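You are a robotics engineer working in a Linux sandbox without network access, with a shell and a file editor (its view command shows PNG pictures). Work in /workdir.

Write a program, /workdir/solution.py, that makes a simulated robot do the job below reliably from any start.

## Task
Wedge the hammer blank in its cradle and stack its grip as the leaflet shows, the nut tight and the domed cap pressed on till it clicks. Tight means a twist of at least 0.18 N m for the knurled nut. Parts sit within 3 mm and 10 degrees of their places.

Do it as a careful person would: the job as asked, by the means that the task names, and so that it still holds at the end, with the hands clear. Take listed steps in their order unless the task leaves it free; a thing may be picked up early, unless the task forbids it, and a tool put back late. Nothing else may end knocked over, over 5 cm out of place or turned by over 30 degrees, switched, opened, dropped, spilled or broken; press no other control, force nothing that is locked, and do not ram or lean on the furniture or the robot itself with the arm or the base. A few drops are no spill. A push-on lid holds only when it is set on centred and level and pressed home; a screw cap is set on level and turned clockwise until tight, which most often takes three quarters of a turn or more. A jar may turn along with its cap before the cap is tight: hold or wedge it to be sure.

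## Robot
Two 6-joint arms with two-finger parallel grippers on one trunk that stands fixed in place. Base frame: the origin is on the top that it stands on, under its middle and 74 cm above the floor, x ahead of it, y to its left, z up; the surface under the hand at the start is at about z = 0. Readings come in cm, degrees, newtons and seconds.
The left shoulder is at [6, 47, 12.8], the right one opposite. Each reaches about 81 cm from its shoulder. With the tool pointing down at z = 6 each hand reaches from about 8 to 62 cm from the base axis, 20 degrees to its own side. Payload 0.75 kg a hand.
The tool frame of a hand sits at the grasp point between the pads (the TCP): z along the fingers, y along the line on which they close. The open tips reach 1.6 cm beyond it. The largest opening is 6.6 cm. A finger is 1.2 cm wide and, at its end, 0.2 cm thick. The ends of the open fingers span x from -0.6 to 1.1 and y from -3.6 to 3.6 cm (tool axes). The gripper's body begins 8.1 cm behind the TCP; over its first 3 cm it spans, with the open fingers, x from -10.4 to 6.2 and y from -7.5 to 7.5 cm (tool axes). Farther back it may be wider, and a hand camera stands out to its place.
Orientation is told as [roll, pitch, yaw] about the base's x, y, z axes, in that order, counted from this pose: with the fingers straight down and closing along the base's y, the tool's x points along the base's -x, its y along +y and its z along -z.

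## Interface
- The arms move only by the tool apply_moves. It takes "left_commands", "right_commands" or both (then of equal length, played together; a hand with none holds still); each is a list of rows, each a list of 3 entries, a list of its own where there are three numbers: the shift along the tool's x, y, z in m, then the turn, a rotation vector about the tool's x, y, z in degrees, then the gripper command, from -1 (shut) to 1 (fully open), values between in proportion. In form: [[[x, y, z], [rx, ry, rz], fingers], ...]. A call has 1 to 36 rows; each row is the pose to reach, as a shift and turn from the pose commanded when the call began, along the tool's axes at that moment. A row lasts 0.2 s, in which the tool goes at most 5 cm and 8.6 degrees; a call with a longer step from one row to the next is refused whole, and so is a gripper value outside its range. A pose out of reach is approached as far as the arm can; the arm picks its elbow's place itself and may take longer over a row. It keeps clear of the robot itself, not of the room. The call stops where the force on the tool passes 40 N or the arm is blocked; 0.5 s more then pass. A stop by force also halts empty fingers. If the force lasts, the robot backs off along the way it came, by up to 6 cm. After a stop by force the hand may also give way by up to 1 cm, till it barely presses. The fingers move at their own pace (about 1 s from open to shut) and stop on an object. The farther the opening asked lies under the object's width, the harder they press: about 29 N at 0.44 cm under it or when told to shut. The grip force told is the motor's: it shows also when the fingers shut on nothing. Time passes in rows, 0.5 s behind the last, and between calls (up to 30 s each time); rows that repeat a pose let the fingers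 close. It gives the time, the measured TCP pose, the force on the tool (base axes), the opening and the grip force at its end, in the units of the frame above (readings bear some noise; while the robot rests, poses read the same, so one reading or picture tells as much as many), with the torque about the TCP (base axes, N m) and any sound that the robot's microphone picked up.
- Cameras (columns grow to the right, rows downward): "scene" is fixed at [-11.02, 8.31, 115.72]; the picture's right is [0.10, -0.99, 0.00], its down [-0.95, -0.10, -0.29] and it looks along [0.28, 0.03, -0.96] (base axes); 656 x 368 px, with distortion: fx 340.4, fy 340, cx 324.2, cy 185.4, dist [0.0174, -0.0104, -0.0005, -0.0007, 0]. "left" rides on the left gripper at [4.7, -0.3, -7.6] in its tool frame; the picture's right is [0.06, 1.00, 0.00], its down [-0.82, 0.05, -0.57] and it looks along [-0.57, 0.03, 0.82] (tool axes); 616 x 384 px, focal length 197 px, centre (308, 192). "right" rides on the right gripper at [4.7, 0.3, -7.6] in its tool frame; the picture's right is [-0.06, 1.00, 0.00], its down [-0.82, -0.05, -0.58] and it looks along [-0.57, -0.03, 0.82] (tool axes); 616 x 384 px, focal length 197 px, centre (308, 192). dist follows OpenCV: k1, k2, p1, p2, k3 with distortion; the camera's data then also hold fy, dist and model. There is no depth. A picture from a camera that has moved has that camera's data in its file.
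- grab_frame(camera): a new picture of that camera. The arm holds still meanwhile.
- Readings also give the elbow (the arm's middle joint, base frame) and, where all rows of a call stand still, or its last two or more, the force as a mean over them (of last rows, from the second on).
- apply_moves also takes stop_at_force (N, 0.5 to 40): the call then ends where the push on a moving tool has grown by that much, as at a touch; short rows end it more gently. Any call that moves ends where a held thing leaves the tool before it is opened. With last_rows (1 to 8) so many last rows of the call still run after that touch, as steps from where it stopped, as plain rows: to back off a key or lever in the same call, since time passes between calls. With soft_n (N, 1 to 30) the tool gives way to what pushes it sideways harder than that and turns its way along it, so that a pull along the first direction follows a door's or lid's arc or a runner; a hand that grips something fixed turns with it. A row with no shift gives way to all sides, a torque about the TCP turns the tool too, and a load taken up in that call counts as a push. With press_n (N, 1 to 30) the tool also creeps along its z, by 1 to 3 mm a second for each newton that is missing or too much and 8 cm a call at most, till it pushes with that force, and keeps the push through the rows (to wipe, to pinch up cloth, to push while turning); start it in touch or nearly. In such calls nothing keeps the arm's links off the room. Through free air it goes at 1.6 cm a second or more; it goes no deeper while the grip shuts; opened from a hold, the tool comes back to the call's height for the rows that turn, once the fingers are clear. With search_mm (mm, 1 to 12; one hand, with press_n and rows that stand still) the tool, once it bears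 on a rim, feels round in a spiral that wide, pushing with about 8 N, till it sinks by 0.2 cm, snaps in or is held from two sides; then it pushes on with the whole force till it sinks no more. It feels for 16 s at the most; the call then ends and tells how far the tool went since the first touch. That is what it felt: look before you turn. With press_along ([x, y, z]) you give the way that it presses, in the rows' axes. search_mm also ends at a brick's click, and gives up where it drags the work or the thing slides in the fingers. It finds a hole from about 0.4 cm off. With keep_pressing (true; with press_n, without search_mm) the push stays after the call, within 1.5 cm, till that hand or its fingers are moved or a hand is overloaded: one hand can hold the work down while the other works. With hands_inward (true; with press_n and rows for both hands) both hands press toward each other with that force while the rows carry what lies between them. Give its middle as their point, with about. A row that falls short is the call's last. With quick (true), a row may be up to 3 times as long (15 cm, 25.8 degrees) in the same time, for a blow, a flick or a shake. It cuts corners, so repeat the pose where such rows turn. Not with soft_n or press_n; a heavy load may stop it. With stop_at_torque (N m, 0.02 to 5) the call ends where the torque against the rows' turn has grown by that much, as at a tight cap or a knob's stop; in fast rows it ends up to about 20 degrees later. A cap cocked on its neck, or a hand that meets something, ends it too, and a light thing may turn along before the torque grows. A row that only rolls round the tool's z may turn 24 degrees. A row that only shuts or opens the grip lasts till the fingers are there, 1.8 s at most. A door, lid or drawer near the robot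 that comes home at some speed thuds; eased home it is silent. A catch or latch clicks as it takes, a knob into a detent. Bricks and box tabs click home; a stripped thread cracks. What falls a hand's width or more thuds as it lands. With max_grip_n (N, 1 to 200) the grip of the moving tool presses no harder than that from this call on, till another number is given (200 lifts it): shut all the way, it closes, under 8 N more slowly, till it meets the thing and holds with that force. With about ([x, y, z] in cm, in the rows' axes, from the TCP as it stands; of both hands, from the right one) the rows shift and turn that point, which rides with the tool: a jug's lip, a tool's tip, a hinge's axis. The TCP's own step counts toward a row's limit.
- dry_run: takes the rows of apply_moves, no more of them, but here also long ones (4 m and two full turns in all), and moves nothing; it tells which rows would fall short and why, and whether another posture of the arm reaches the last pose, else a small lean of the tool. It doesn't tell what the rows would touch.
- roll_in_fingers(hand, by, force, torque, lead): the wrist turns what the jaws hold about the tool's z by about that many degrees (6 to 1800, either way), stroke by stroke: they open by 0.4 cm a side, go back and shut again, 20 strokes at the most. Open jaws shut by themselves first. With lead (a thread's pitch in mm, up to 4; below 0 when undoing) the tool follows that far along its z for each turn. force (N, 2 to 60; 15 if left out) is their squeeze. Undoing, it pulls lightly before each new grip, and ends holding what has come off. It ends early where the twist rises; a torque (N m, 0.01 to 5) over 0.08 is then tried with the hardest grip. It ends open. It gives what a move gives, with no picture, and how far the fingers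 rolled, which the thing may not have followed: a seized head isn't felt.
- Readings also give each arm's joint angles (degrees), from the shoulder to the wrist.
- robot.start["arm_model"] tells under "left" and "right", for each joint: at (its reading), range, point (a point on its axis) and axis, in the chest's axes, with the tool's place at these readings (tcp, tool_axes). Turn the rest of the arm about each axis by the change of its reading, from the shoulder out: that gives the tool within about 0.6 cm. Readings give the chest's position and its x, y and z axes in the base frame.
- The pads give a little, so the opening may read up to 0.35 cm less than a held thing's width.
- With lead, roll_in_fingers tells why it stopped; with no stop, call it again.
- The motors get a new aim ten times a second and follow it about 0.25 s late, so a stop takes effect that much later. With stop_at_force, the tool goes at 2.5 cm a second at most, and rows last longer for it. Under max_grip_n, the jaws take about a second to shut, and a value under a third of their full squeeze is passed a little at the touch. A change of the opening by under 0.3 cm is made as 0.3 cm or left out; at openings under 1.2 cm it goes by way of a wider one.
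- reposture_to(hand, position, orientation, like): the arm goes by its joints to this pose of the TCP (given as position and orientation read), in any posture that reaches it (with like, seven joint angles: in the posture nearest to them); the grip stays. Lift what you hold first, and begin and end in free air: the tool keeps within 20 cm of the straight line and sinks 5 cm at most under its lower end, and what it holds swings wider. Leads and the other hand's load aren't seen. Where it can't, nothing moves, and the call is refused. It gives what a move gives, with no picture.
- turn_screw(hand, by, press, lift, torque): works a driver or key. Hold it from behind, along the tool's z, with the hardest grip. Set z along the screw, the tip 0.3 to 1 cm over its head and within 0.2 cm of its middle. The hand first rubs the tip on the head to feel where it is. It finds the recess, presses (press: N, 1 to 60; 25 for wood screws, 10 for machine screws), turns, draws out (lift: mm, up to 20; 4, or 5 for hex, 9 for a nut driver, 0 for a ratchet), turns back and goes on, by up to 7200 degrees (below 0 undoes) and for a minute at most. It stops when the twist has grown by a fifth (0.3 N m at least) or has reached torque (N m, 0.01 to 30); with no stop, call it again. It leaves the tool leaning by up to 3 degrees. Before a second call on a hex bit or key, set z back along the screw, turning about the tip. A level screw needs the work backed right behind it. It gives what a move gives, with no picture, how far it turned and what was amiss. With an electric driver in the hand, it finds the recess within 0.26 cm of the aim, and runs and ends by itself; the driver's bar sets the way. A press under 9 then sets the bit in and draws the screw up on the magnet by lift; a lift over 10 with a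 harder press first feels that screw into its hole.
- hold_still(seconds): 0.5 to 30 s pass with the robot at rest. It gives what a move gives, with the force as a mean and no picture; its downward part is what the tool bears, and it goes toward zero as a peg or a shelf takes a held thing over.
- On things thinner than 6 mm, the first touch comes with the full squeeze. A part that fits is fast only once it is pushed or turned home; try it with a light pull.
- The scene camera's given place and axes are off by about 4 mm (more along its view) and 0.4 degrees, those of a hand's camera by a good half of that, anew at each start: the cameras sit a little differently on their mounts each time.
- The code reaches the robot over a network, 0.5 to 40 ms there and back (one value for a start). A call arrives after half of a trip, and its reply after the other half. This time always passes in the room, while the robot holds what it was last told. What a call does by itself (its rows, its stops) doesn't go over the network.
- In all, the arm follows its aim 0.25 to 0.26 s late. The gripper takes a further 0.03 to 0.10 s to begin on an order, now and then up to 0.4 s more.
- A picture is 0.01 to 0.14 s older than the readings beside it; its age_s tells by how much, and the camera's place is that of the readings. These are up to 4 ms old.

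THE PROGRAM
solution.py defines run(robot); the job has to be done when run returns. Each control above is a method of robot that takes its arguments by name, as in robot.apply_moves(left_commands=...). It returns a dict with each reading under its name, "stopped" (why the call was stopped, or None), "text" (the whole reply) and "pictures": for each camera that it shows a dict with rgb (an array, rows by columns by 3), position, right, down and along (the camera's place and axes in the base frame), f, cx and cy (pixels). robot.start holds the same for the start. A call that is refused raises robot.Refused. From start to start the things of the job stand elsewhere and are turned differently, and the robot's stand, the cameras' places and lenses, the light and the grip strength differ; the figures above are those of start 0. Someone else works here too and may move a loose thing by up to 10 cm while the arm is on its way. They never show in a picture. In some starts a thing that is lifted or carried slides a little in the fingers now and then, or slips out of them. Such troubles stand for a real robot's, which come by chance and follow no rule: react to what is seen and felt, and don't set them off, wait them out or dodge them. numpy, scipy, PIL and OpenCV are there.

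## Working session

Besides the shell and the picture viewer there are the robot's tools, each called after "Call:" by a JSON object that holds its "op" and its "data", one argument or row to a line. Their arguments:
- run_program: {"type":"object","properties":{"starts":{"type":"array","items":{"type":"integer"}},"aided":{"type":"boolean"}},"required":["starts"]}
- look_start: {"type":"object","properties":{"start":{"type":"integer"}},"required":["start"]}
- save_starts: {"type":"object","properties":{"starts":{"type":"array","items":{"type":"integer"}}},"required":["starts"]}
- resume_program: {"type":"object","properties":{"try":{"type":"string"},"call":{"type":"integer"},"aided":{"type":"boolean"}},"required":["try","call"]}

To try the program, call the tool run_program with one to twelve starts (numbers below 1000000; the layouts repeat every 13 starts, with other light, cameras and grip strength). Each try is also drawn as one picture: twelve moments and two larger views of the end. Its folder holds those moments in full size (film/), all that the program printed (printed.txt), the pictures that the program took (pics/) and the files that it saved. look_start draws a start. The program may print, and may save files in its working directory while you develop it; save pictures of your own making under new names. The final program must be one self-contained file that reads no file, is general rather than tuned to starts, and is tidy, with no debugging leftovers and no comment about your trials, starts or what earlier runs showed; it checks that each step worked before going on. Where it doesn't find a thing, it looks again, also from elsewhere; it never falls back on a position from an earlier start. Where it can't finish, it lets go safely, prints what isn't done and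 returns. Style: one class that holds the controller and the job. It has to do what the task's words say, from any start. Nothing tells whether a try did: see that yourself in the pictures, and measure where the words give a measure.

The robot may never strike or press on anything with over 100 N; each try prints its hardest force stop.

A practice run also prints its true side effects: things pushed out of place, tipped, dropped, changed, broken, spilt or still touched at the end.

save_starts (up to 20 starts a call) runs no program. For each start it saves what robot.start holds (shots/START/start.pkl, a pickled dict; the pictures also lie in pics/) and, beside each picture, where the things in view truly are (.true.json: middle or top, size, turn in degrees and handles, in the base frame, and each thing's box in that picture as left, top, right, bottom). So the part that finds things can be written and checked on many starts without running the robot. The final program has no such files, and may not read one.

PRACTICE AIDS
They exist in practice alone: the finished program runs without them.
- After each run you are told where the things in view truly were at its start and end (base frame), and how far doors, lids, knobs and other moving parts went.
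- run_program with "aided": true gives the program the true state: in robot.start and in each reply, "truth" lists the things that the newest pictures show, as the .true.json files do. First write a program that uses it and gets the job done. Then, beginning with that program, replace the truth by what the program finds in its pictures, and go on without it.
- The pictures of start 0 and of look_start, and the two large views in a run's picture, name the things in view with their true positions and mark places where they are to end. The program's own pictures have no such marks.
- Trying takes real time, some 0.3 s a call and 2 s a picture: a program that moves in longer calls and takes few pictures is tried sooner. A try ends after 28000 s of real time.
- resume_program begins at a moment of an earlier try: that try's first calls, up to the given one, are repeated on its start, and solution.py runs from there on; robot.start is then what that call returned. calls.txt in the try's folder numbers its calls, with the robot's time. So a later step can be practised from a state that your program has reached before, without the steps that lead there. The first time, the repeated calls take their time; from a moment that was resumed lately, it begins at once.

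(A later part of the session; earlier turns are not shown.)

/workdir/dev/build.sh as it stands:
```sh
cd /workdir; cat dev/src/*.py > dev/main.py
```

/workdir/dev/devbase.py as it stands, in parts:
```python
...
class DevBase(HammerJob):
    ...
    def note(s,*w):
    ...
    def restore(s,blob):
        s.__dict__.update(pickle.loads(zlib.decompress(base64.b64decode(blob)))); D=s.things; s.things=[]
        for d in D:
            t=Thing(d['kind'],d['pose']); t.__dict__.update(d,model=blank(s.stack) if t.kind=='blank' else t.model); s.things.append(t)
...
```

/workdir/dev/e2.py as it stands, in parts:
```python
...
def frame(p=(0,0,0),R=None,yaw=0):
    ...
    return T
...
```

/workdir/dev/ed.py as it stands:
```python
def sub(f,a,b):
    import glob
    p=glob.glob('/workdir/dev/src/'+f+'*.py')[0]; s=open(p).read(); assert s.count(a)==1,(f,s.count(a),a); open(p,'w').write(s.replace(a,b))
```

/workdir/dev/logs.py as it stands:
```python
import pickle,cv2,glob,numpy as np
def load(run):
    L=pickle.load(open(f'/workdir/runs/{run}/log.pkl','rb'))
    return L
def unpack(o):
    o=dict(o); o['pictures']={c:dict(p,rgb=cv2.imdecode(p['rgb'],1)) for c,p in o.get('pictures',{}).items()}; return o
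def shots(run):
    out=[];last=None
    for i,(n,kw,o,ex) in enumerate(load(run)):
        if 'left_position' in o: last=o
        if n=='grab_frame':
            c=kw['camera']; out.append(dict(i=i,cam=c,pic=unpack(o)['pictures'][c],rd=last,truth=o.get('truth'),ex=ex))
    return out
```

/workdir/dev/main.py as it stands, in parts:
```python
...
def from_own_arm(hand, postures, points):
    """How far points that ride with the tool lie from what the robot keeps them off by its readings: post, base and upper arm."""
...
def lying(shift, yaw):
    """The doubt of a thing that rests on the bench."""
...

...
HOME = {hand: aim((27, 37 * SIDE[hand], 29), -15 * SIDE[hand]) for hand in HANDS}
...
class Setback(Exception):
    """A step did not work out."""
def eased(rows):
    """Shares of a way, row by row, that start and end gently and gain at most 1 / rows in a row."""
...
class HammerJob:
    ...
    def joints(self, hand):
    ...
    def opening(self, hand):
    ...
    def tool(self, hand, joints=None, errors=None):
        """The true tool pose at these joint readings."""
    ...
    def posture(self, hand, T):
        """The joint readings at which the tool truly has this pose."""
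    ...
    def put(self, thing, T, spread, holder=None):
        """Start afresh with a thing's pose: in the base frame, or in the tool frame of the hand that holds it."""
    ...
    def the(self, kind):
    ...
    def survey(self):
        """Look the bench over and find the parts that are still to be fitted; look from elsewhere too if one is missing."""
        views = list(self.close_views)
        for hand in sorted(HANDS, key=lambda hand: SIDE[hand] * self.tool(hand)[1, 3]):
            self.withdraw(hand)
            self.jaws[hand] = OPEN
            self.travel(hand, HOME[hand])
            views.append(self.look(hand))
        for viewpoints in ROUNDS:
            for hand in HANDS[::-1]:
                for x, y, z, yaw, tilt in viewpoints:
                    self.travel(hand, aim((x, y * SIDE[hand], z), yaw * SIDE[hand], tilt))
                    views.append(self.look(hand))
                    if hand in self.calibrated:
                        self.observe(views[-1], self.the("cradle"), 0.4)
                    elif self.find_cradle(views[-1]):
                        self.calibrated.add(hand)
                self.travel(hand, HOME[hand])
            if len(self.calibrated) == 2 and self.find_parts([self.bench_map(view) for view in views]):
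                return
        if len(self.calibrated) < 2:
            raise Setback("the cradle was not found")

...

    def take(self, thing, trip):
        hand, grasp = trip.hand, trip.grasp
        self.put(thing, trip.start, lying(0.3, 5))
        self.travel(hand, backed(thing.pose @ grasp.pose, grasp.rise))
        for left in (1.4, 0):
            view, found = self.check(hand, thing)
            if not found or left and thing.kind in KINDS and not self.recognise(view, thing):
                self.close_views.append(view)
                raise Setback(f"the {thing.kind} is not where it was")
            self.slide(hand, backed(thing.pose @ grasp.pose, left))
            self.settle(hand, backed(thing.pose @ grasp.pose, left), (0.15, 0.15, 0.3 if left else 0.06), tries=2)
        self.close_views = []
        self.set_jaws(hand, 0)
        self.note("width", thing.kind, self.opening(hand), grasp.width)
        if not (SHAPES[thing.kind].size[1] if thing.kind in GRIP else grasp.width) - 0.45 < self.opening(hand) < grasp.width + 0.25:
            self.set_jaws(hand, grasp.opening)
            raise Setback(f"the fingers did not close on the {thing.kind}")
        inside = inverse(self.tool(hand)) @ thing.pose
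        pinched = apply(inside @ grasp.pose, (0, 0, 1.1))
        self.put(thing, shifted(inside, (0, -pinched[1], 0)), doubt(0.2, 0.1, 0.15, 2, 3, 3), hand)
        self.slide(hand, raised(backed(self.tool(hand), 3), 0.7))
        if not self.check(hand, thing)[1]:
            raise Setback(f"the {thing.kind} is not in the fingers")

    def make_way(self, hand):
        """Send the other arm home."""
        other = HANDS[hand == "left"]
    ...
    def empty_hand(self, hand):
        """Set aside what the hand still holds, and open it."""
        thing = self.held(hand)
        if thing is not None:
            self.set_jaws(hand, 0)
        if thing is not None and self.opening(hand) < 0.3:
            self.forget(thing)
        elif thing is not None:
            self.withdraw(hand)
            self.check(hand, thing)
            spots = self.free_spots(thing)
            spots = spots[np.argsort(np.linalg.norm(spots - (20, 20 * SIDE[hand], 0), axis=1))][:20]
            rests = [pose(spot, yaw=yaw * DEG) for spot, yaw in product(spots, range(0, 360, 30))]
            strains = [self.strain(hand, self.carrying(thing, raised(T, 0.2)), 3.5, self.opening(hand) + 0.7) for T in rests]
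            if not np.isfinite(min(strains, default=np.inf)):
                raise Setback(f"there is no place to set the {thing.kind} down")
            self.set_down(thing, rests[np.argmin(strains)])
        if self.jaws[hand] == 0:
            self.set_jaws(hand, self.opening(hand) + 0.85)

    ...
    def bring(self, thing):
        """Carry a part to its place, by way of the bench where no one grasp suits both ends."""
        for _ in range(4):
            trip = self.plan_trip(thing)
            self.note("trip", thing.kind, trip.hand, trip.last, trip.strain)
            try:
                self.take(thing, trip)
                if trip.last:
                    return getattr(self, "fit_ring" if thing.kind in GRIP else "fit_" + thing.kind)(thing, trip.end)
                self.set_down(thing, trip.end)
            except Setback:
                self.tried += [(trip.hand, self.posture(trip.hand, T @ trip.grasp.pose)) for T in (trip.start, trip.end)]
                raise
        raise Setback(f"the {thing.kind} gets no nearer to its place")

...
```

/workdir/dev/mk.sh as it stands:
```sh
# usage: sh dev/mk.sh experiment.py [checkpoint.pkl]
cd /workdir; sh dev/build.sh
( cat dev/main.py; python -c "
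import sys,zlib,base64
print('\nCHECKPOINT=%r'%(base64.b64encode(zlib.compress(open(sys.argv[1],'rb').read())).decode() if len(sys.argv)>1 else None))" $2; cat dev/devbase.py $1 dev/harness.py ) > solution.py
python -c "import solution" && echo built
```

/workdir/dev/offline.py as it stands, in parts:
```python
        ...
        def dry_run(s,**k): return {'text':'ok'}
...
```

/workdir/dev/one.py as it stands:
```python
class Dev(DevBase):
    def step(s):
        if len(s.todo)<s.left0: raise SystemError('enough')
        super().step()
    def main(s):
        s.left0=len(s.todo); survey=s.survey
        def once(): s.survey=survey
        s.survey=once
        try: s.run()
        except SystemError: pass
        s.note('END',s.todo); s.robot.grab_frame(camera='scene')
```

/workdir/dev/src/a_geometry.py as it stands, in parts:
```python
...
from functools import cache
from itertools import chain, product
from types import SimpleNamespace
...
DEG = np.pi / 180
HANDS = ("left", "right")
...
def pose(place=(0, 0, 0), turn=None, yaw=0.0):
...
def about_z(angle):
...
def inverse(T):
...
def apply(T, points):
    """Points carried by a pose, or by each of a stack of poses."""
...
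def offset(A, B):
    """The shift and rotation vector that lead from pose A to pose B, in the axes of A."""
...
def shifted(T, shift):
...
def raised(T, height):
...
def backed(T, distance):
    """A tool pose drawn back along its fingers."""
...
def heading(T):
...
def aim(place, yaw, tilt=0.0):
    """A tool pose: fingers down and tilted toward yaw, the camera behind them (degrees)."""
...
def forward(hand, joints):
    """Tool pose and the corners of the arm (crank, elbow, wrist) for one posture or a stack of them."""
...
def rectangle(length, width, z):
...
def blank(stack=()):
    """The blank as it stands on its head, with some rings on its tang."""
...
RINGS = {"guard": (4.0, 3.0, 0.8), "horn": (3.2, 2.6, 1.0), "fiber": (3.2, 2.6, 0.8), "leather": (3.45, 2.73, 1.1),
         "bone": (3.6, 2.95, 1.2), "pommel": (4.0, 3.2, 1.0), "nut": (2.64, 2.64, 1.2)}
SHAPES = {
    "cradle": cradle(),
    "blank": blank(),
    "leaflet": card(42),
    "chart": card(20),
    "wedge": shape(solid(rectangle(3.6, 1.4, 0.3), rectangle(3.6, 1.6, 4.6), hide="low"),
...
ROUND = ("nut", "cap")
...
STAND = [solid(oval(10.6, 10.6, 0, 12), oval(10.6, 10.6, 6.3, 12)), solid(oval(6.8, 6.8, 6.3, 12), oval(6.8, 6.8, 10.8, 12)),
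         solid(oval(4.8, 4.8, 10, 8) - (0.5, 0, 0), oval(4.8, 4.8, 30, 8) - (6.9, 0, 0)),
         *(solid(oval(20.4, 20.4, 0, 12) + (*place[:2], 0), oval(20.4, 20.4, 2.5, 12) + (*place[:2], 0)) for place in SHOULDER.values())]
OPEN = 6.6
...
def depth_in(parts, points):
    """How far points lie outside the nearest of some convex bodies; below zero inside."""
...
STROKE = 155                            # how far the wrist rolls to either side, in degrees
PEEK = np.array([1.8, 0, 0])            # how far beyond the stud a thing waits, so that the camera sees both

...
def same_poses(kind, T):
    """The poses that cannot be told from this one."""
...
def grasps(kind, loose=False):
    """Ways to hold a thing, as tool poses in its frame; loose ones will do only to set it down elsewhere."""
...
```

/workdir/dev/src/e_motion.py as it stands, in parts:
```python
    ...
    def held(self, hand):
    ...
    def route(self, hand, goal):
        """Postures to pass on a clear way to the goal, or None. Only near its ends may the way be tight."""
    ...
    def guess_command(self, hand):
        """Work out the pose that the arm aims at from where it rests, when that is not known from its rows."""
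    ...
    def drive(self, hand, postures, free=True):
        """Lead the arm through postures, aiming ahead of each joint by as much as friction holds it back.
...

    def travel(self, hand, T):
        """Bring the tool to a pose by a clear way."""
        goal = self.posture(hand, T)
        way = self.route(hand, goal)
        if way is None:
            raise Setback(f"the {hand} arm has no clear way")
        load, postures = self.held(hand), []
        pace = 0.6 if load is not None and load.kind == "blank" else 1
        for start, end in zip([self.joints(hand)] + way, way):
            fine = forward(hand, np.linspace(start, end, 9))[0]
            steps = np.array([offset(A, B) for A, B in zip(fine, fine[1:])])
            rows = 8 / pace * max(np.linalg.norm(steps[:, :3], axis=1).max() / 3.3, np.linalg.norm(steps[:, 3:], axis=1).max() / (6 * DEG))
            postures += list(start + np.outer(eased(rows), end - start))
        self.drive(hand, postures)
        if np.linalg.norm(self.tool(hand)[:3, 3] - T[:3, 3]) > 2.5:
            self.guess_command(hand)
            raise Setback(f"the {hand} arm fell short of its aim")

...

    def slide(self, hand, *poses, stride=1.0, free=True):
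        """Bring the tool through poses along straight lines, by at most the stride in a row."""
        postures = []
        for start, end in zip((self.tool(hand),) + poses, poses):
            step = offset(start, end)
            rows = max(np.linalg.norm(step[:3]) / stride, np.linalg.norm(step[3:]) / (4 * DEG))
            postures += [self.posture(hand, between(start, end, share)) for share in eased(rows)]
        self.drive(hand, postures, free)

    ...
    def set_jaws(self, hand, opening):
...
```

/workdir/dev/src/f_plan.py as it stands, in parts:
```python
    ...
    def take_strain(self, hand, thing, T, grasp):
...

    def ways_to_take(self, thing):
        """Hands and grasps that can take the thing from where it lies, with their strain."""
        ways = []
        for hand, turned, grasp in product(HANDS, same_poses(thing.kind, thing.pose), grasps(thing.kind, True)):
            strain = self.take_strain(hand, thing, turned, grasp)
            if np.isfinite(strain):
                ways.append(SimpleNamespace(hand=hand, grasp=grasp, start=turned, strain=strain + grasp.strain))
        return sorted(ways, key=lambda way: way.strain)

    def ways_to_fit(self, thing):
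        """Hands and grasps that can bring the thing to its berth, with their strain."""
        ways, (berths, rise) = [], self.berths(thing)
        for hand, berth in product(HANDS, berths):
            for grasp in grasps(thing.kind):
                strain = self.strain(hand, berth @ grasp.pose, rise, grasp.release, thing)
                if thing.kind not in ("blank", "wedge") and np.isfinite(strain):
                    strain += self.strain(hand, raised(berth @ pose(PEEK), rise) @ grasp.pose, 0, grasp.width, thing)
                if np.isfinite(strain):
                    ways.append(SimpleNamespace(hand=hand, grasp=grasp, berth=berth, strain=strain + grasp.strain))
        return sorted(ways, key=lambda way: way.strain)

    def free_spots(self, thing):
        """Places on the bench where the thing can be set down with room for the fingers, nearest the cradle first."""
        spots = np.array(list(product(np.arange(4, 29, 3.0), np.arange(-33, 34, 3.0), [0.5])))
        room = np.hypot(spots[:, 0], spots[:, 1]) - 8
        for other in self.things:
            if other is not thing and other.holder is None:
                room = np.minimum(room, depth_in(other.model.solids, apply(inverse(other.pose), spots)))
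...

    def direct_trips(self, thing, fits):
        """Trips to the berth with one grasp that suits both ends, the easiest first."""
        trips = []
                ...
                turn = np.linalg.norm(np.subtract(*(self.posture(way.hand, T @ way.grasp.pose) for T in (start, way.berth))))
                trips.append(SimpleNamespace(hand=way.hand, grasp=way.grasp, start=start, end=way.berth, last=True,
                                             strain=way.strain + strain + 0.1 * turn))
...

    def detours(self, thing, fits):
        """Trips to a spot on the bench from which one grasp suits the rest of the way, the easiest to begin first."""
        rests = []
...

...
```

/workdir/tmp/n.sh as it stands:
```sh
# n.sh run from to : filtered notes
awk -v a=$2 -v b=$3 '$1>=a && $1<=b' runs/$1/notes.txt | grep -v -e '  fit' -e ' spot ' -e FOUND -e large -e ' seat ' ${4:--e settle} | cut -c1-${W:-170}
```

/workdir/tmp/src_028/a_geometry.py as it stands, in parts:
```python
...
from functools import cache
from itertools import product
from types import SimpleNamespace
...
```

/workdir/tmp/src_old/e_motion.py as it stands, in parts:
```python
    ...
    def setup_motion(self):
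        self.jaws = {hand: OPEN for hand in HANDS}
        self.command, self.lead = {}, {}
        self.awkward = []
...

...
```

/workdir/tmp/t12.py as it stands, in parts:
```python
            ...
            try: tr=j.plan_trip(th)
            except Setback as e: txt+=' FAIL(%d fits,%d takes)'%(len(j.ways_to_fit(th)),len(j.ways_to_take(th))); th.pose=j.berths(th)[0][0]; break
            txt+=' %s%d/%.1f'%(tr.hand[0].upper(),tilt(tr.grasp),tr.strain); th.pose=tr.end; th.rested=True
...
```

View /workdir/tmp/a.png

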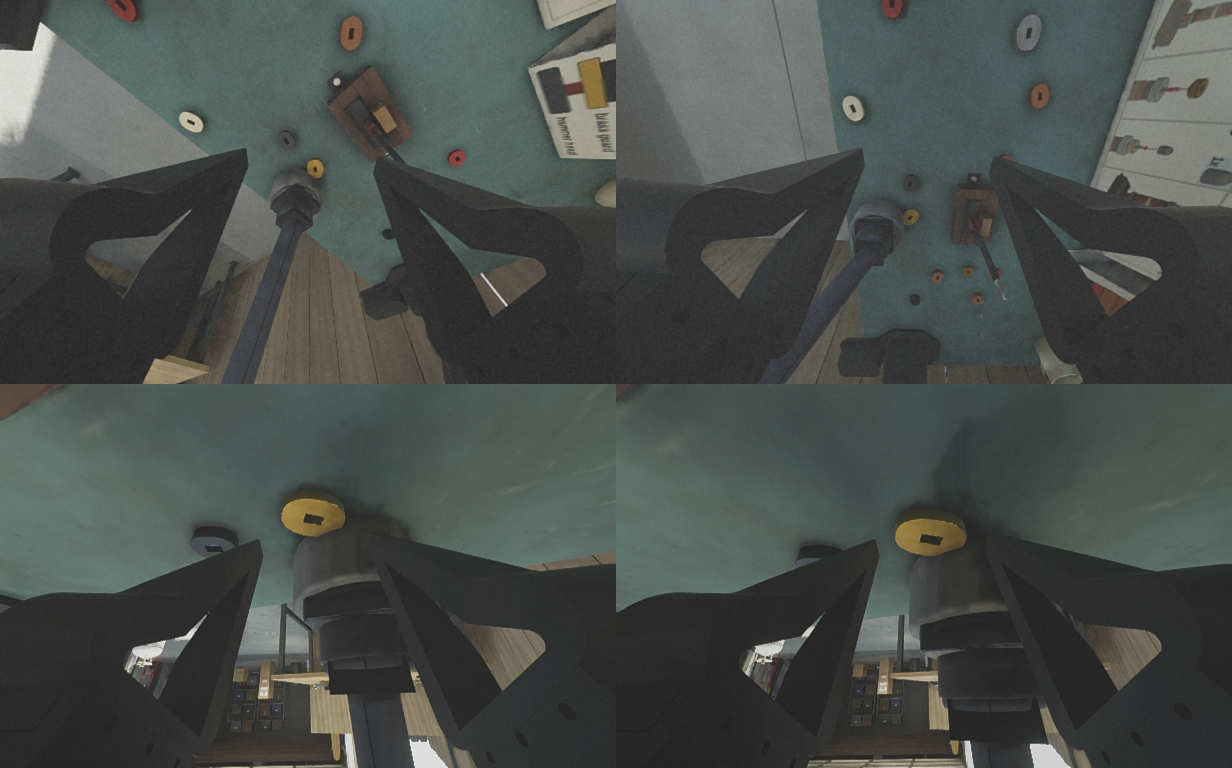

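```bash
cd /workdir && python - <<'E'
import sys; sys.path.insert(0,'/workdir/dev')
from ed import sub
s=open('dev/src/a_geometry.py').read().rstrip('\n')
s+='''


@cache
def hooks(kind):
    """Ways to set a corner of the shut fingertips on the middle of a thing, as tool poses in its frame."""
    ways = []
    for yaw, tilt, roll in product(range(0, 360, 15), (15, 30, 45), range(0, 360, 45)):
        T = aim((0, 0, 0), yaw, tilt) @ pose(yaw=roll * DEG)
        tip = apply(T, rectangle(1.2, 0.4, 1.6))
        lowest = tip[tip[:, 2] < tip[:, 2].min() + 0.01].mean(0)
        ways.append(SimpleNamespace(pose=shifted(T, (0, 0, SHAPES[kind].size[2]) - lowest), opening=0, strain=abs(tilt - 25) / 50, rise=3.5))
    return ways


'''
open('dev/src/a_geometry.py','w').write(s)
sub('c_','''        self.command, self.lead = {}, {}''','''        self.command, self.lead, self.came = {}, {}, {hand: [] for hand in HANDS}''')
sub('d_','''            self.jaws[hand] = OPEN
            self.travel(hand, HOME[hand])
''','''            self.travel(hand, HOME[hand])
            self.set_jaws(hand, OPEN)
''')
s=open('dev/src/e_motion.py').read()
a=s.index("    def travel(self"); b=s.index("    def slide(self")
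s=s[:a]+'''    def pass_through(self, hand, way):
        """Go from posture to posture, more slowly with the heavy blank."""
        load, postures = self.held(hand), []
        pace = 0.6 if load is not None and load.kind == "blank" else 1
        self.came[hand] = [self.joints(hand), *way]
        for start, end in zip(self.came[hand], way):
            fine = forward(hand, np.linspace(start, end, 9))[0]
            steps = np.array([offset(A, B) for A, B in zip(fine, fine[1:])])
            rows = 8 / pace * max(np.linalg.norm(steps[:, :3], axis=1).max() / 3.3, np.linalg.norm(steps[:, 3:], axis=1).max() / (6 * DEG))
            postures += list(start + np.outer(eased(rows), end - start))
        self.drive(hand, postures)
        if np.linalg.norm(self.tool(hand)[:3, 3] - self.tool(hand, way[-1])[:3, 3]) > 2.5:
            self.guess_command(hand)
            raise Setback(f"the {hand} arm fell short of its aim")

    def retrace(self, hand):
        """Go back the way the hand came, till there is room around it."""
        way = [self.joints(hand), *self.came[hand][::-1]]
        for leg in range(1, len(way)):
            stages = self.stages(hand, way[leg - 1], way[leg], 1.5)
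            roomy = self.room(hand, stages, self.opening(hand), self.held(hand)) > 1.5
            if roomy.any():
                return self.pass_through(hand, [*way[1:leg], stages[roomy.argmax()]])

    def travel(self, hand, T):
        """Bring the tool to a pose by a clear way."""
        way = self.route(hand, self.posture(hand, T))
        if way is None:
            self.retrace(hand)
            way = self.route(hand, self.posture(hand, T))
        if way is None:
            raise Setback(f"the {hand} arm has no clear way")
        self.pass_through(hand, way)

    def way_in(self, hand, T, distance):
        """A way to so far behind a tool pose that the robot itself finds clear up to that pose, or None."""
        way = self.route(hand, self.posture(hand, backed(T, distance)))
        if way is None:
            return None
        marks = [self.joints(hand), *way, self.posture(hand, raised(T, -0.2))]
        postures = np.concatenate([np.linspace(a, b, 36 // len(marks) + 1)[1:] for a, b in zip(marks, marks[1:])])
        try:
            return None if "short" in self.robot.dry_run(**self.rows(hand, forward(hand, postures)[0]))["text"] else way
        except self.robot.Refused:
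            return way

'''+s[b:]
open('dev/src/e_motion.py','w').write(s)

s=open('dev/src/f_plan.py').read()
a=s.index("    def ways_to_take(self"); b=s.index("    def ways_to_fit(self")
s=s[:a]+'''    def ways_to_take(self, thing, starts, choice):
        """Hands and grasps that can take the thing from where it lies, with their strain."""
        ways = []
        for hand, start, grasp in product(HANDS, starts, choice):
            strain = self.take_strain(hand, thing, start, grasp)
            if np.isfinite(strain):
                ways.append(SimpleNamespace(hand=hand, grasp=grasp, start=start, strain=strain + grasp.strain))
        return sorted(ways, key=lambda way: way.strain)

'''+s[b:]
a=s.index("    def free_spots(self"); b=s.index("    def direct_trips(self")
s=s[:a]+'''    def bench_room(self, thing, spots):
        """How far places on the bench are from its near edge and from whatever else stands on it."""
        room = np.minimum(depth_in(STAND, spots), spots[:, 0] + 6)
        for other in self.things:
            if other is not thing and other.holder is None:
                room = np.minimum(room, depth_in(other.model.solids, apply(inverse(other.pose), spots)))
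        return room

    def free_spots(self, thing):
        """Places on the bench where the thing can be set down with room for the fingers, nearest the cradle first."""
        spots = np.array(list(product(np.arange(4, 29, 3.0), np.arange(-33, 34, 3.0), [0.5])))
        spots = spots[(self.bench_room(thing, spots) > thing.model.size[0] / 2 + 2.5) & (np.hypot(spots[:, 0], spots[:, 1]) > 12)]
        return spots[np.argsort(np.linalg.norm(spots - self.the("cradle").pose[:3, 3], axis=1))] * [1, 1, 0]

'''+s[b:]
s=s.replace("end=way.berth, last=True,",'end=way.berth, goal="berth",')
a=s.index("    def detours(self")
s=s[:a]+'''    def detours(self, thing, fits, takes):
        """Trips to a spot on the bench from which one grasp suits the rest of the way, the easiest to begin first."""
        rests = []
        for way, spot, turn in product(fits[:4] if takes else [], self.free_spots(thing)[::2][:40], (0, -30, 30)):
            rest = pose(spot, yaw=heading(way.berth) + turn * DEG)
            strain = way.strain + self.take_strain(way.hand, thing, rest, way.grasp)
            rests += [(strain, end) for end in same_poses(thing.kind, rest)[::6 if thing.kind in ROUND else 1]]
        rests = sorted(rests, key=lambda rest: rest[0])[:160]
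        for way in takes:
            strains = [strain + 0.3 * self.strain(way.hand, end @ way.grasp.pose, 4, way.grasp.release, thing) for strain, end in rests]
            if np.isfinite(min(strains, default=np.inf)):
                yield SimpleNamespace(**vars(way), end=rests[np.argmin(strains)][1], goal="bench")

    def drags(self, thing):
        """Trips on which the shut fingertips draw a ring a few centimetres to where it has more room."""
        ways, trips = self.ways_to_take(thing, [thing.pose], hooks(thing.kind))[:40], []
        for shift in about_z(np.arange(0, 360, 20) * DEG)[..., 0]:
            room = self.bench_room(thing, thing.pose[:3, 3] * (1, 1, 0) + (0, 0, 0.5) + np.outer(np.arange(DRAG + 1), shift))
            if room.min() > min(room[0], 2) - 0.15 and room[-1] > 2:
                for way in ways:
                    strain = self.strain(way.hand, way.start @ way.grasp.pose, DRAG, 0, thing, lambda T, far: shifted(T, far * shift))
                    trips.append(SimpleNamespace(hand=way.hand, grasp=way.grasp, start=way.start, end=shifted(way.start, DRAG * shift),
                                                 goal="room", strain=way.strain + strain - 0.4 * min(room[-1], 6)))
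        return sorted((trip for trip in trips if np.isfinite(trip.strain)), key=lambda trip: trip.strain)

    def trips(self, thing):
        """The trips that bring a thing on: to its berth if that is easy, else by way of the bench, else out of a tight corner."""
        fits = self.ways_to_fit(thing)
        direct = self.direct_trips(thing, fits)
        easy = sum(trip.strain < (6 if thing.rested else 3) for trip in direct)
        yield from direct[:easy][:12]
        takes = self.ways_to_take(thing, same_poses(thing.kind, thing.pose), grasps(thing.kind, True))[:40]
        roomy = sum(way.strain < 3 for way in takes)
        yield from self.detours(thing, fits, takes[:roomy])
        if thing.kind in RINGS:
            yield from self.drags(thing)[:12]
        yield from self.detours(thing, fits, takes[roomy:])
        yield from direct[easy:][:12]

    def plan_trip(self, thing):
        """The first of a thing's trips to whose beginning the hand has a way."""
        for trip in self.trips(thing):
            self.make_way(trip.hand)
            if self.jaws[trip.hand] != trip.grasp.opening:
                self.set_jaws(trip.hand, trip.grasp.opening)
            trip.way = self.way_in(trip.hand, trip.start @ trip.grasp.pose, trip.grasp.rise)
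            if trip.way:
                return trip
        raise Setback(f"no grasp brings the {thing.kind} to its place")

'''
open('dev/src/f_plan.py','w').write(s)
sub('a_','from itertools import chain, product','from itertools import product')
sub('a_','''PEEK = np''','''DRAG = 7                                # how far a part is drawn out of a tight corner
PEEK = np''')
sub('g_','''    def take(self, thing, trip):
        hand, grasp = trip.hand, trip.grasp
        self.put(thing, trip.start, lying(0.3, 5))
        self.travel(hand, backed(thing.pose @ grasp.pose, grasp.rise))
''','''    def approach(self, thing, trip):
        """Bring the hand to its grasp, looking twice on the last stretch."""
        hand, grasp = trip.hand, trip.grasp
        self.put(thing, trip.start, lying(0.3, 5))
        self.pass_through(hand, trip.way)
''')
sub('g_','''        self.close_views = []
        self.set_jaws(hand, 0)
''','''        self.close_views = []

    def drag(self, thing, trip):
        """Press the fingertips lightly into a ring's hole and draw it along."""
        pressed = raised(thing.pose @ trip.grasp.pose, -0.55)
        self.slide(trip.hand, pressed, shifted(pressed, trip.end[:3, 3] - trip.start[:3, 3]), stride=0.4, free=False)
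        self.put(thing, trip.end, lying(1, 30))
        self.slide(trip.hand, backed(self.tool(trip.hand), 3))
        raise Setback(f"the {thing.kind} had to be drawn clear first")

    def take(self, thing, trip):
        """Close the fingers on a thing and lift it."""
        hand, grasp = trip.hand, trip.grasp
        self.set_jaws(hand, 0)
''')
sub('h_','''trip.hand, trip.last, trip.strain)''','''trip.hand, trip.goal, trip.strain)''')
sub('h_','''                self.take(thing, trip)
                if trip.last:''','''                self.approach(thing, trip)
                (self.drag if trip.goal == "room" else self.take)(thing, trip)
                if trip.goal == "berth":''')
sub('g_','''        if self.jaws[hand] == 0:
            self.set_jaws(hand, self.opening(hand) + 0.85)''','''        if self.jaws[hand] == 0 and self.opening(hand) > 0.3:
            self.set_jaws(hand, self.opening(hand) + 0.85)''')
E
sed -i 's/s.__dict__.update(pickle.loads/s.came={h:[] for h in HANDS}; s.__dict__.update(pickle.loads/' dev/devbase.py
sed -i "s/tr.last/(tr.goal=='berth')/g; s/j.ways_to_take(th)/j.ways_to_take(th,same_poses(th.kind,th.pose),grasps(th.kind,True))/" tmp/t12.py tmp/t73.py
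sed -i "s/(tr.goal=='berth'),tr.strain,tr.end\[:3,3\]/tr.goal,tr.strain,tr.end[:3,3],(tr.start@tr.grasp.pose)[:3,2]/" tmp/t73.py
sh dev/build.sh; python tmp/t73.py
```

```text
030_start47 [  1.  -34.6   0. ] 12 [('r', -35, np.float64(3.8), 1.8), ('r', -35, np.float64(3.9), 1.8), ('r', -25, np.float64(3.8), 1.9), ('r', -25, np.float64(3.9), 3.3), ('r', -45, np.float64(3.9), 3.3), ('r', -45, np.float64(3.5), 3.4)] 0.4s
   trip right -35 bench 1.8007486784714297 [ 22. -15.   0.] [ 0.17 -0.55 -0.82] 2.4s
030_start47 [  0.9 -34.6  -0. ] 10 [('r', -35, np.float64(3.9), 1.7), ('r', -35, np.float64(3.8), 1.8), ('r', -25, np.float64(3.8), 1.9), ('r', -25, np.float64(3.9), 1.9), ('r', -45, np.float64(3.9), 3.3), ('r', -45, np.float64(3.8), 3.5)] 0.4s
   trip right -35 bench 1.6980380396631212 [ 22. -15.   0.] [ 0.29 -0.49 -0.82] 2.4s
028_start48 [18.8 46.4  0. ] 14 [('l', -35, np.float64(3.2), 1.5), ('l', -25, np.float64(3.2), 1.6), ('l', -35, np.float64(3.2), 1.7), ('l', -25, np.float64(3.2), 1.7), ('l', -35, np.float64(3.2), 1.9), ('l', -45, np.float64(3.2), 3.2)] 0.4s
   trip left -35 bench 1.5148344761197867 [ 4. 18.  0.] [-0.57  0.02 -0.82] 2.5s
028_start50 [ 6.4  1.6 -0. ] 3 [('l', -25, np.float64(3.3), 4.3), ('l', 25, np.float64(3.3), 4.8), ('l', 12, np.float64(3.1), 5.8)] 1.6s
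   trip right 45 room -1.2125335061876756 [ 9.87 -4.44 -0.  ] [-0.39  0.59 -0.71] 13.5s
028_start51 [ 5.3 -3.3  0. ] 16 [('r', 35, np.float64(3.5), 1.3), ('r', -25, np.float64(3.5), 1.6), ('r', 45, np.float64(3.5), 1.7), ('r', -35, np.float64(3.5), 1.8), ('r', -25, np.float64(3.8), 1.8), ('l', -25, np.float64(3.5), 1.9)] 1.7s
   trip right 35 bench 1.3417879699557442 [  7. -12.   0.] [-0.42  0.39 -0.82] 5.3s
```

```bash
cd /workdir && sh dev/mk.sh dev/one.py runs/028_start50/cp_02guard_109.pkl
```

```text
built
```

Call:
{"op": "resume_program", "data": {
  "try": "028_start50",
  "call": 109,
  "aided": true
}}

```text
start 50: the program ran to its end; ended at 275 s after 19 calls; force stops 0; side effects: none; picture: runs/037_start50/film.png
truly, at the start (base frame, cm): forged hammer blank middle [33.3, 28.1, 9.4], turned -118.0 degrees; oak wedge middle [28.8, -3.5, 2.3], turned -109.0 degrees; horn spacer middle [6.1, 9.1, 0.5], turned -110.0 degrees; fiber spacer middle [27.0, -13.9, 0.4], turned -91.0 degrees; leather washer middle [25.9, 24.7, 0.6], turned -70.0 degrees; leather washer middle [13.1, -14.9, 0.6], turned -95.0 degrees; bone ring middle [-3.1, 21.5, 0.6], turned -69.0 degrees; leather washer middle [24.1, -22.6, 0.6], turned -69.0 degrees; leather washer middle [22.7, 13.6, 0.6], turned -133.0 degrees; fiber spacer middle [3.2, 34.7, 0.4], turned -91.0 degrees; horn spacer middle [8.0, -23.6, 0.5], turned -69.0 degrees; steel pommel middle [22.0, 32.4, 0.5], turned -92.0 degrees; knurled nut middle [20.1, -12.6, 0.6], turned -92.0 degrees; domed cap middle [25.5, -28.9, 0.8], turned -59.0 degrees; mug middle [49.0, -44.5, 4.8], turned -99.0 degrees; leaflet middle [49.7, 18.9, 13.3], turned -85.0 degrees
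truly, at the end (base frame, cm): forged hammer blank middle [18.0, 3.0, 10.2], turned -90.0 degrees; oak wedge middle [20.1, 3.0, 3.1], turned -90.0 degrees; brass guard middle [6.2, 1.6, 0.4], turned 57.0 degrees; horn spacer middle [6.1, 9.1, 0.5], turned -110.0 degrees; fiber spacer middle [27.0, -13.9, 0.4], turned -91.0 degrees; leather washer middle [25.9, 24.7, 0.6], turned -70.0 degrees; leather washer middle [13.1, -14.9, 0.6], turned -95.0 degrees; bone ring middle [-3.1, 21.5, 0.6], turned -69.0 degrees; leather washer middle [24.1, -22.6, 0.6], turned -69.0 degrees; leather washer middle [22.7, 13.6, 0.6], turned -133.0 degrees; fiber spacer middle [3.2, 34.7, 0.4], turned -91.0 degrees; horn spacer middle [8.0, -23.6, 0.5], turned -69.0 degrees; steel pommel middle [22.0, 32.4, 0.5], turned -92.0 degrees; knurled nut middle [20.1, -12.6, 0.6], turned -92.0 degrees; domed cap middle [25.5, -28.9, 0.8], turned -59.0 degrees; leaflet middle [49.7, 18.9, 13.3], turned -85.0 degrees
REFUSED apply_moves row 1 steps farther than a row can; nothing moved
Setback: a move of the right arm was refused (row 1 steps farther than a row can; nothing moved).
REFUSED apply_moves row 1 steps farther than a row can; nothing moved
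Setback: a move of the right arm was refused (row 1 steps farther than a row can; nothing moved).
REFUSED apply_moves row 1 steps farther than a row can; nothing moved
Setback: a move of the right arm was refused (row 1 steps farther than a row can; nothing moved).
REFUSED apply_moves row 1 steps farther than a row can; nothing moved
Setback: a move of the right arm was refused (row 1 steps farther than a row can; nothing moved).
REFUSED apply_moves row 1 steps farther than a row can; nothing moved
Setback: a move of the right arm was refused (row 1 steps farther than a row can; nothing moved).
REFUSED apply_moves row 1 steps farther than a row can; nothing moved
Setback: a move of the right arm was refused (row 1 steps farther than a row can; nothing moved).
REFUSED apply_moves row 1 steps farther than a row can; nothing moved
Setback: a move of the right arm was refused (row 1 steps farther than a row can; nothing moved).
REFUSED apply_moves row 1 steps farther than a row can; nothing moved
The right hand stays where it is: a move of the right arm was refused (row 1 steps farther than a row can; nothing moved).
Not done: fitting guard, horn, fiber, leather, leather, bone, leather, leather, fiber, horn, pommel, nut, cap.
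calls 19 real 24 cpu 8
```

```bash
cd /workdir && sh tmp/n.sh $(ls runs | tail -1) 0 999; grep FOUND runs/$(ls runs | tail -1)/notes.txt | grep -o 'guard[^ ]*'
```

```text
109 252s CHECKPOINT 02guard
111 261s trip guard right room -1.35
113 267s recognise guard 3.30 [ 1.32  3.3  -4.4  -4.51 -2.42 -2.26 -2.25 -0.79 -0.3 ]
119 273s SETBACK a move of the right arm was refused (row 1 steps farther than a row can; nothing moved)
120 273s SETBACK a move of the right arm was refused (row 1 steps farther than a row can; nothing moved)
121 273s SETBACK a move of the right arm was refused (row 1 steps farther than a row can; nothing moved)
122 273s SETBACK a move of the right arm was refused (row 1 steps farther than a row can; nothing moved)
123 273s SETBACK a move of the right arm was refused (row 1 steps farther than a row can; nothing moved)
124 273s SETBACK a move of the right arm was refused (row 1 steps farther than a row can; nothing moved)
125 273s SETBACK a move of the right arm was refused (row 1 steps farther than a row can; nothing moved)
127 274s END ['guard', 'horn', 'fiber', 'leather', 'leather', 'bone', 'leather', 'leather', 'fiber', 'horn', 'pommel', 'nut', 'cap']
```

```bash
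cd /workdir && awk '$1>=111 && $1<=119' runs/037_start50/notes.txt | grep -v -e 'fit [^g]' | cut -c1-160; python - <<'E'
import sys;sys.path.insert(0,'dev')
from viz import *
L=load('037_start50')
for i,(n,kw,o,ex) in enumerate(L[:12]):
    if n=='apply_moves':
        r=kw['right_commands']; print(i+109,len(r),np.round(r[0][0],4),np.round(r[0][1],1),np.round(r[-1][0],4),np.round(r[-1][1],1),o.get('right_joint angles'),o.get('stopped'),[l for l in o.get('text','').split('\n') if 'reach' in l], (ex['lead']['right']/DEG).round(1).mean(0))
E
```

```text
111 261s trip guard right room -1.35
113 267s   fit guard 0.77 97 0 [-0.01  0.08  0.04] [ 0.02 -0.04 -2.04]
113 267s recognise guard 3.30 [ 1.32  3.3  -4.4  -4.51 -2.42 -2.26 -2.25 -0.79 -0.3 ]
114 269s settle [-0.07  0.06 -0.01] 0.53 [-0.05  0.03 -0.    0.   -0.17 -0.56]
115 269s   fit guard 0.71 96 2 [ 0.05  0.02 -0.01] [ 0.01 -0.01 -0.12]
116 271s settle [ 0.26  0.03 -0.18] 0.56 [ 0.01 -0.03  0.33 -0.13  0.17  0.33]
117 272s settle [ 0.08 -0.03 -0.01] 0.14 [ 0.03 -0.08  0.19  0.2  -0.08 -0.05]
119 273s SETBACK a move of the right arm was refused (row 1 steps farther than a row can; nothing moved)
110 2 [0. 0. 0.] [0. 0. 0.] [0. 0. 0.] [0. 0. 0.] [24.1, -22.7, 0.0, 100.4, 1.5, 102.9, 8.3] None [] [ 1.6   0.4  -0.85 -1.35  0.35  0.6 ]
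112 24 [-0.    0.01  0.01] [-0.8  0.3 -3.1] [0.09 0.41 0.24] [-30.   -8.1 -63.8] [80.8, 17.0, 0.0, 106.5, 32.8, 39.2, -23.7] None [] [ 1.6   0.4  -0.85 -1.35  0.35  0.6 ]
114 6 [ 0.   -0.    0.01] [0.1 0.4 1.6] [-0.   -0.01  0.02] [ 0.5 -1.6  4.2] [80.8, 19.5, 0.0, 107.0, 35.4, 35.2, -22.0] None [] [ 0.1   0.15 -0.15  0.3   0.    0.2 ]
116 5 [-0.    0.    0.01] [-0.1 -0.3 -0.7] [-0.   -0.    0.01] [ 0.1 -0.2 -0.4] [81.4, 21.7, 0.0, 105.9, 36.6, 33.3, -23.6] None [] [ 0.05  0.15 -0.15  0.3  -0.2  -0.4 ]
117 3 [ 0. -0. -0.] [0.  0.4 0.3] [ 0. -0.  0.] [0.  0.2 0.2] [81.4, 21.7, 0.0, 106.1, 36.3, 33.6, -23.3] None [] [ 0.05  0.15  0.    0.25 -0.1  -0.2 ]
118 25 [ 0.01 -0.    0.  ] [0.1 0.7 0.1] [ 0.05 -0.04 -0.03] [ 0.  -0.1  0.1] [81.4, 21.7, 0.0, 106.1, 36.5, 33.6, -23.4] None ["right hand out of reach, approached as far as the arm can: row 1 (row 1: the arm would meet the robot's body; short by 0.6 cm and 1.0 degrees)"] [ 0.05  0.1   0.05  0.35 -0.15 -0.2 ]
119 7 [-0.05  0.04  0.03] [0.1 0.  0.4] [-0.05  0.04  0.  ] [-0.1 -0.  -0.1] None None [] [ 0.05  0.1   0.05  0.35 -0.15 -0.2 ]
120 17 [-0.05  0.05  0.02] [-0.2 -0.7 -0.2] [-0.14  0.13 -0.19] [-0.3  0.2 -0.5] None None [] [ 0.05  0.1   0.05  0.35 -0.15 -0.2 ]
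```

```bash
cd /workdir && python - <<'E'
import sys; sys.path.insert(0,'/workdir/dev')
from ed import sub
sub('a_','from functools import cache','import re\nfrom functools import cache')
sub('e_','''from_own_arm(hand, postures, gripper).min(1)).clip''','''from_own_arm(hand, postures, gripper).min(1) - 0.6).clip''')
sub('e_','''        while aims:
            batch''','''        shortfalls = 0
        while aims:
            batch''')
sub('e_','''            except self.robot.Refused as refusal:
''','''            except self.robot.Refused as refusal:
                self.guess_command(hand)
''')
sub('e_','''            elif f" {len(batch)} (row" in self.reply["text"].partition("out of reach")[2]:
                self.guess_command(hand)
                raise Setback(f"the {hand} arm does not reach its aim")''','''            elif short := re.search(r"out of reach.*?row (\\d+)", self.reply["text"]):
                self.note("SHORT", short[1], len(batch))
                self.guess_command(hand)
                aims, shortfalls = batch[int(short[1]):] + aims, shortfalls + 1
                if not aims or shortfalls > 3:
                    raise Setback(f"the {hand} arm does not reach its aim")''')
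E
sh dev/build.sh; python tmp/t73.py | grep trip; sh dev/mk.sh dev/one.py runs/028_start50/cp_02guard_109.pkl
```

```text
   trip right 0 room -1.1419358448780876 [  6.34 -30.12   0.  ] [ 0.21 -0.67 -0.71] 3.4s
   trip right 0 room -1.1498833223673484 [  4.44 -28.53  -0.  ] [ 0.19 -0.68 -0.71] 3.4s
   trip left 35 room -1.6328328351536818 [24.19 50.87  0.  ] [-0.6   0.38 -0.71] 3.2s
   trip right 0 room -0.14536719398989906 [ 9.87 -4.44 -0.  ] [-0.39  0.59 -0.71] 63.9s
   trip right 35 bench 1.5191742026305923 [  7. -12.   0.] [-0.42  0.39 -0.82] 5.5s
built
```

Call:
{"op": "resume_program", "data": {
  "try": "028_start50",
  "call": 109,
  "aided": true
}}

```text
start 50: the program ran to its end; ended at 553 s after 142 calls; force stops 0; side effects: none; picture: runs/038_start50/film.png
truly, at the start (base frame, cm): forged hammer blank middle [33.3, 28.1, 9.4], turned -118.0 degrees; oak wedge middle [28.8, -3.5, 2.3], turned -109.0 degrees; horn spacer middle [6.1, 9.1, 0.5], turned -110.0 degrees; fiber spacer middle [27.0, -13.9, 0.4], turned -91.0 degrees; leather washer middle [25.9, 24.7, 0.6], turned -70.0 degrees; leather washer middle [13.1, -14.9, 0.6], turned -95.0 degrees; bone ring middle [-3.1, 21.5, 0.6], turned -69.0 degrees; leather washer middle [24.1, -22.6, 0.6], turned -69.0 degrees; leather washer middle [22.7, 13.6, 0.6], turned -133.0 degrees; fiber spacer middle [3.2, 34.7, 0.4], turned -91.0 degrees; horn spacer middle [8.0, -23.6, 0.5], turned -69.0 degrees; steel pommel middle [22.0, 32.4, 0.5], turned -92.0 degrees; knurled nut middle [20.1, -12.6, 0.6], turned -92.0 degrees; domed cap middle [25.5, -28.9, 0.8], turned -59.0 degrees; mug middle [49.0, -44.5, 4.8], turned -99.0 degrees; leaflet middle [49.7, 18.9, 13.3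], turned -85.0 degrees
truly, at the end (base frame, cm): forged hammer blank middle [18.0, 2.9, 10.2], turned -90.0 degrees; oak wedge middle [20.1, 3.0, 3.1], turned -90.0 degrees; brass guard middle [18.0, 2.9, 6.7], turned -90.0 degrees; horn spacer middle [6.1, 9.1, 0.5], turned -110.0 degrees; fiber spacer middle [27.0, -13.9, 0.4], turned -91.0 degrees; leather washer middle [25.9, 24.7, 0.6], turned -70.0 degrees; leather washer middle [13.1, -14.9, 0.6], turned -95.0 degrees; bone ring middle [-3.1, 21.5, 0.6], turned -69.0 degrees; leather washer middle [24.1, -22.6, 0.6], turned -69.0 degrees; leather washer middle [22.7, 13.6, 0.6], turned -133.0 degrees; fiber spacer middle [3.2, 34.7, 0.4], turned -91.0 degrees; horn spacer middle [8.0, -23.6, 0.5], turned -69.0 degrees; steel pommel middle [22.0, 32.4, 0.5], turned -92.0 degrees; knurled nut middle [20.1, -12.6, 0.6], turned -92.0 degrees; domed cap middle [25.5, -28.9, 0.8], turned -59.0 degrees; mug middle [49.0, -44.5, 4.8], turned -99.0 degrees
Setback: the guard had to be drawn clear first.
Setback: the guard or the blank is not as expected.
calls 142 real 349 cpu 46
```

```bash
cd /workdir && sh tmp/n.sh $(ls runs | tail -1) 0 999; grep FOUND runs/$(ls runs | tail -1)/notes.txt | grep -o 'guard[^ ]*'
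```

```text
109 252s CHECKPOINT 02guard
111 261s trip guard right room -1.17
113 268s recognise guard 4.58 [-1.26  4.58 -3.92 -3.26 -0.65 -2.15 -1.45  0.3   0.13]
122 284s SETBACK the guard had to be drawn clear first
151 344s CHECKPOINT 02guard
153 360s trip guard right bench 0.54
155 368s recognise guard 6.86 [-0.06  6.86 -3.45 -2.63 -0.29 -1.01  0.17  1.98 -4.8 ]
162 377s width guard 3.89 4.00
173 398s trip guard left berth 0.65
175 405s recognise guard 7.61 [-0.98  7.61 -3.33 -2.62 -0.   -0.31 -0.37  3.55 -5.03]
183 416s width guard 2.90 3.00
189 423s SETBACK the guard or the blank is not as expected
227 501s CHECKPOINT 02guard
229 516s trip guard left berth 0.79
231 523s recognise guard 5.52 [-0.88  5.52 -3.38 -4.16 -0.05 -0.79 -0.97  2.12 -4.58]
235 529s width guard 2.90 3.00
244 543s ready [-0.2   0.11  0.15]
245 545s down [-0.02  0.09 -0.68]
246 546s deep [ 0.07 -0.01 -1.02]
247 550s lowered -0.12
250 553s confirm guard True [ 0.1  -0.02  0.1 ] [([18.0, 2.9, 6.7], -90.0, [4.0, 3.0, 0.8])]
250 553s END ['horn', 'fiber', 'leather', 'leather', 'bone', 'leather', 'leather', 'fiber', 'horn', 'pommel', 'nut', 'cap']
guard(9.7,-4.2)
guard(19.3,20.7)
```

```bash
cd /workdir && awk '$1>=183 && $1<=192' runs/038_start50/notes.txt | grep -e 'fit guard' -e 'fit blank' -e SLID -e SETB | cut -c1-160; BASE=109 python dev/pics.py 038_start50 2 2 150,470,40,330 184-192
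```

```text
185 418s   fit guard 0.74 99 1 [-0.1  -0.    0.09] [ 1.42  0.3  -0.87]
187 421s   fit guard 0.70 99 1 [-0.02  0.    0.04] [-0.58  0.1  -0.57]
187 421s   fit blank 0.58 216 1 [0.02 0.02 0.01] [-0.03 -0.06  0.23]
189 423s   fit guard 0.77 99 0 [-0.02 -0.01  0.02] [-0.3   0.22 -0.22]
189 423s   fit blank 0.49 201 1 [-0.06  0.02  0.  ] [-0.02  0.03  0.22]
189 423s SETBACK the guard or the blank is not as expected
192 426s   fit guard 0.72 99 0 [-0.02 -0.    0.03] [-0.05  0.14  0.15]
```

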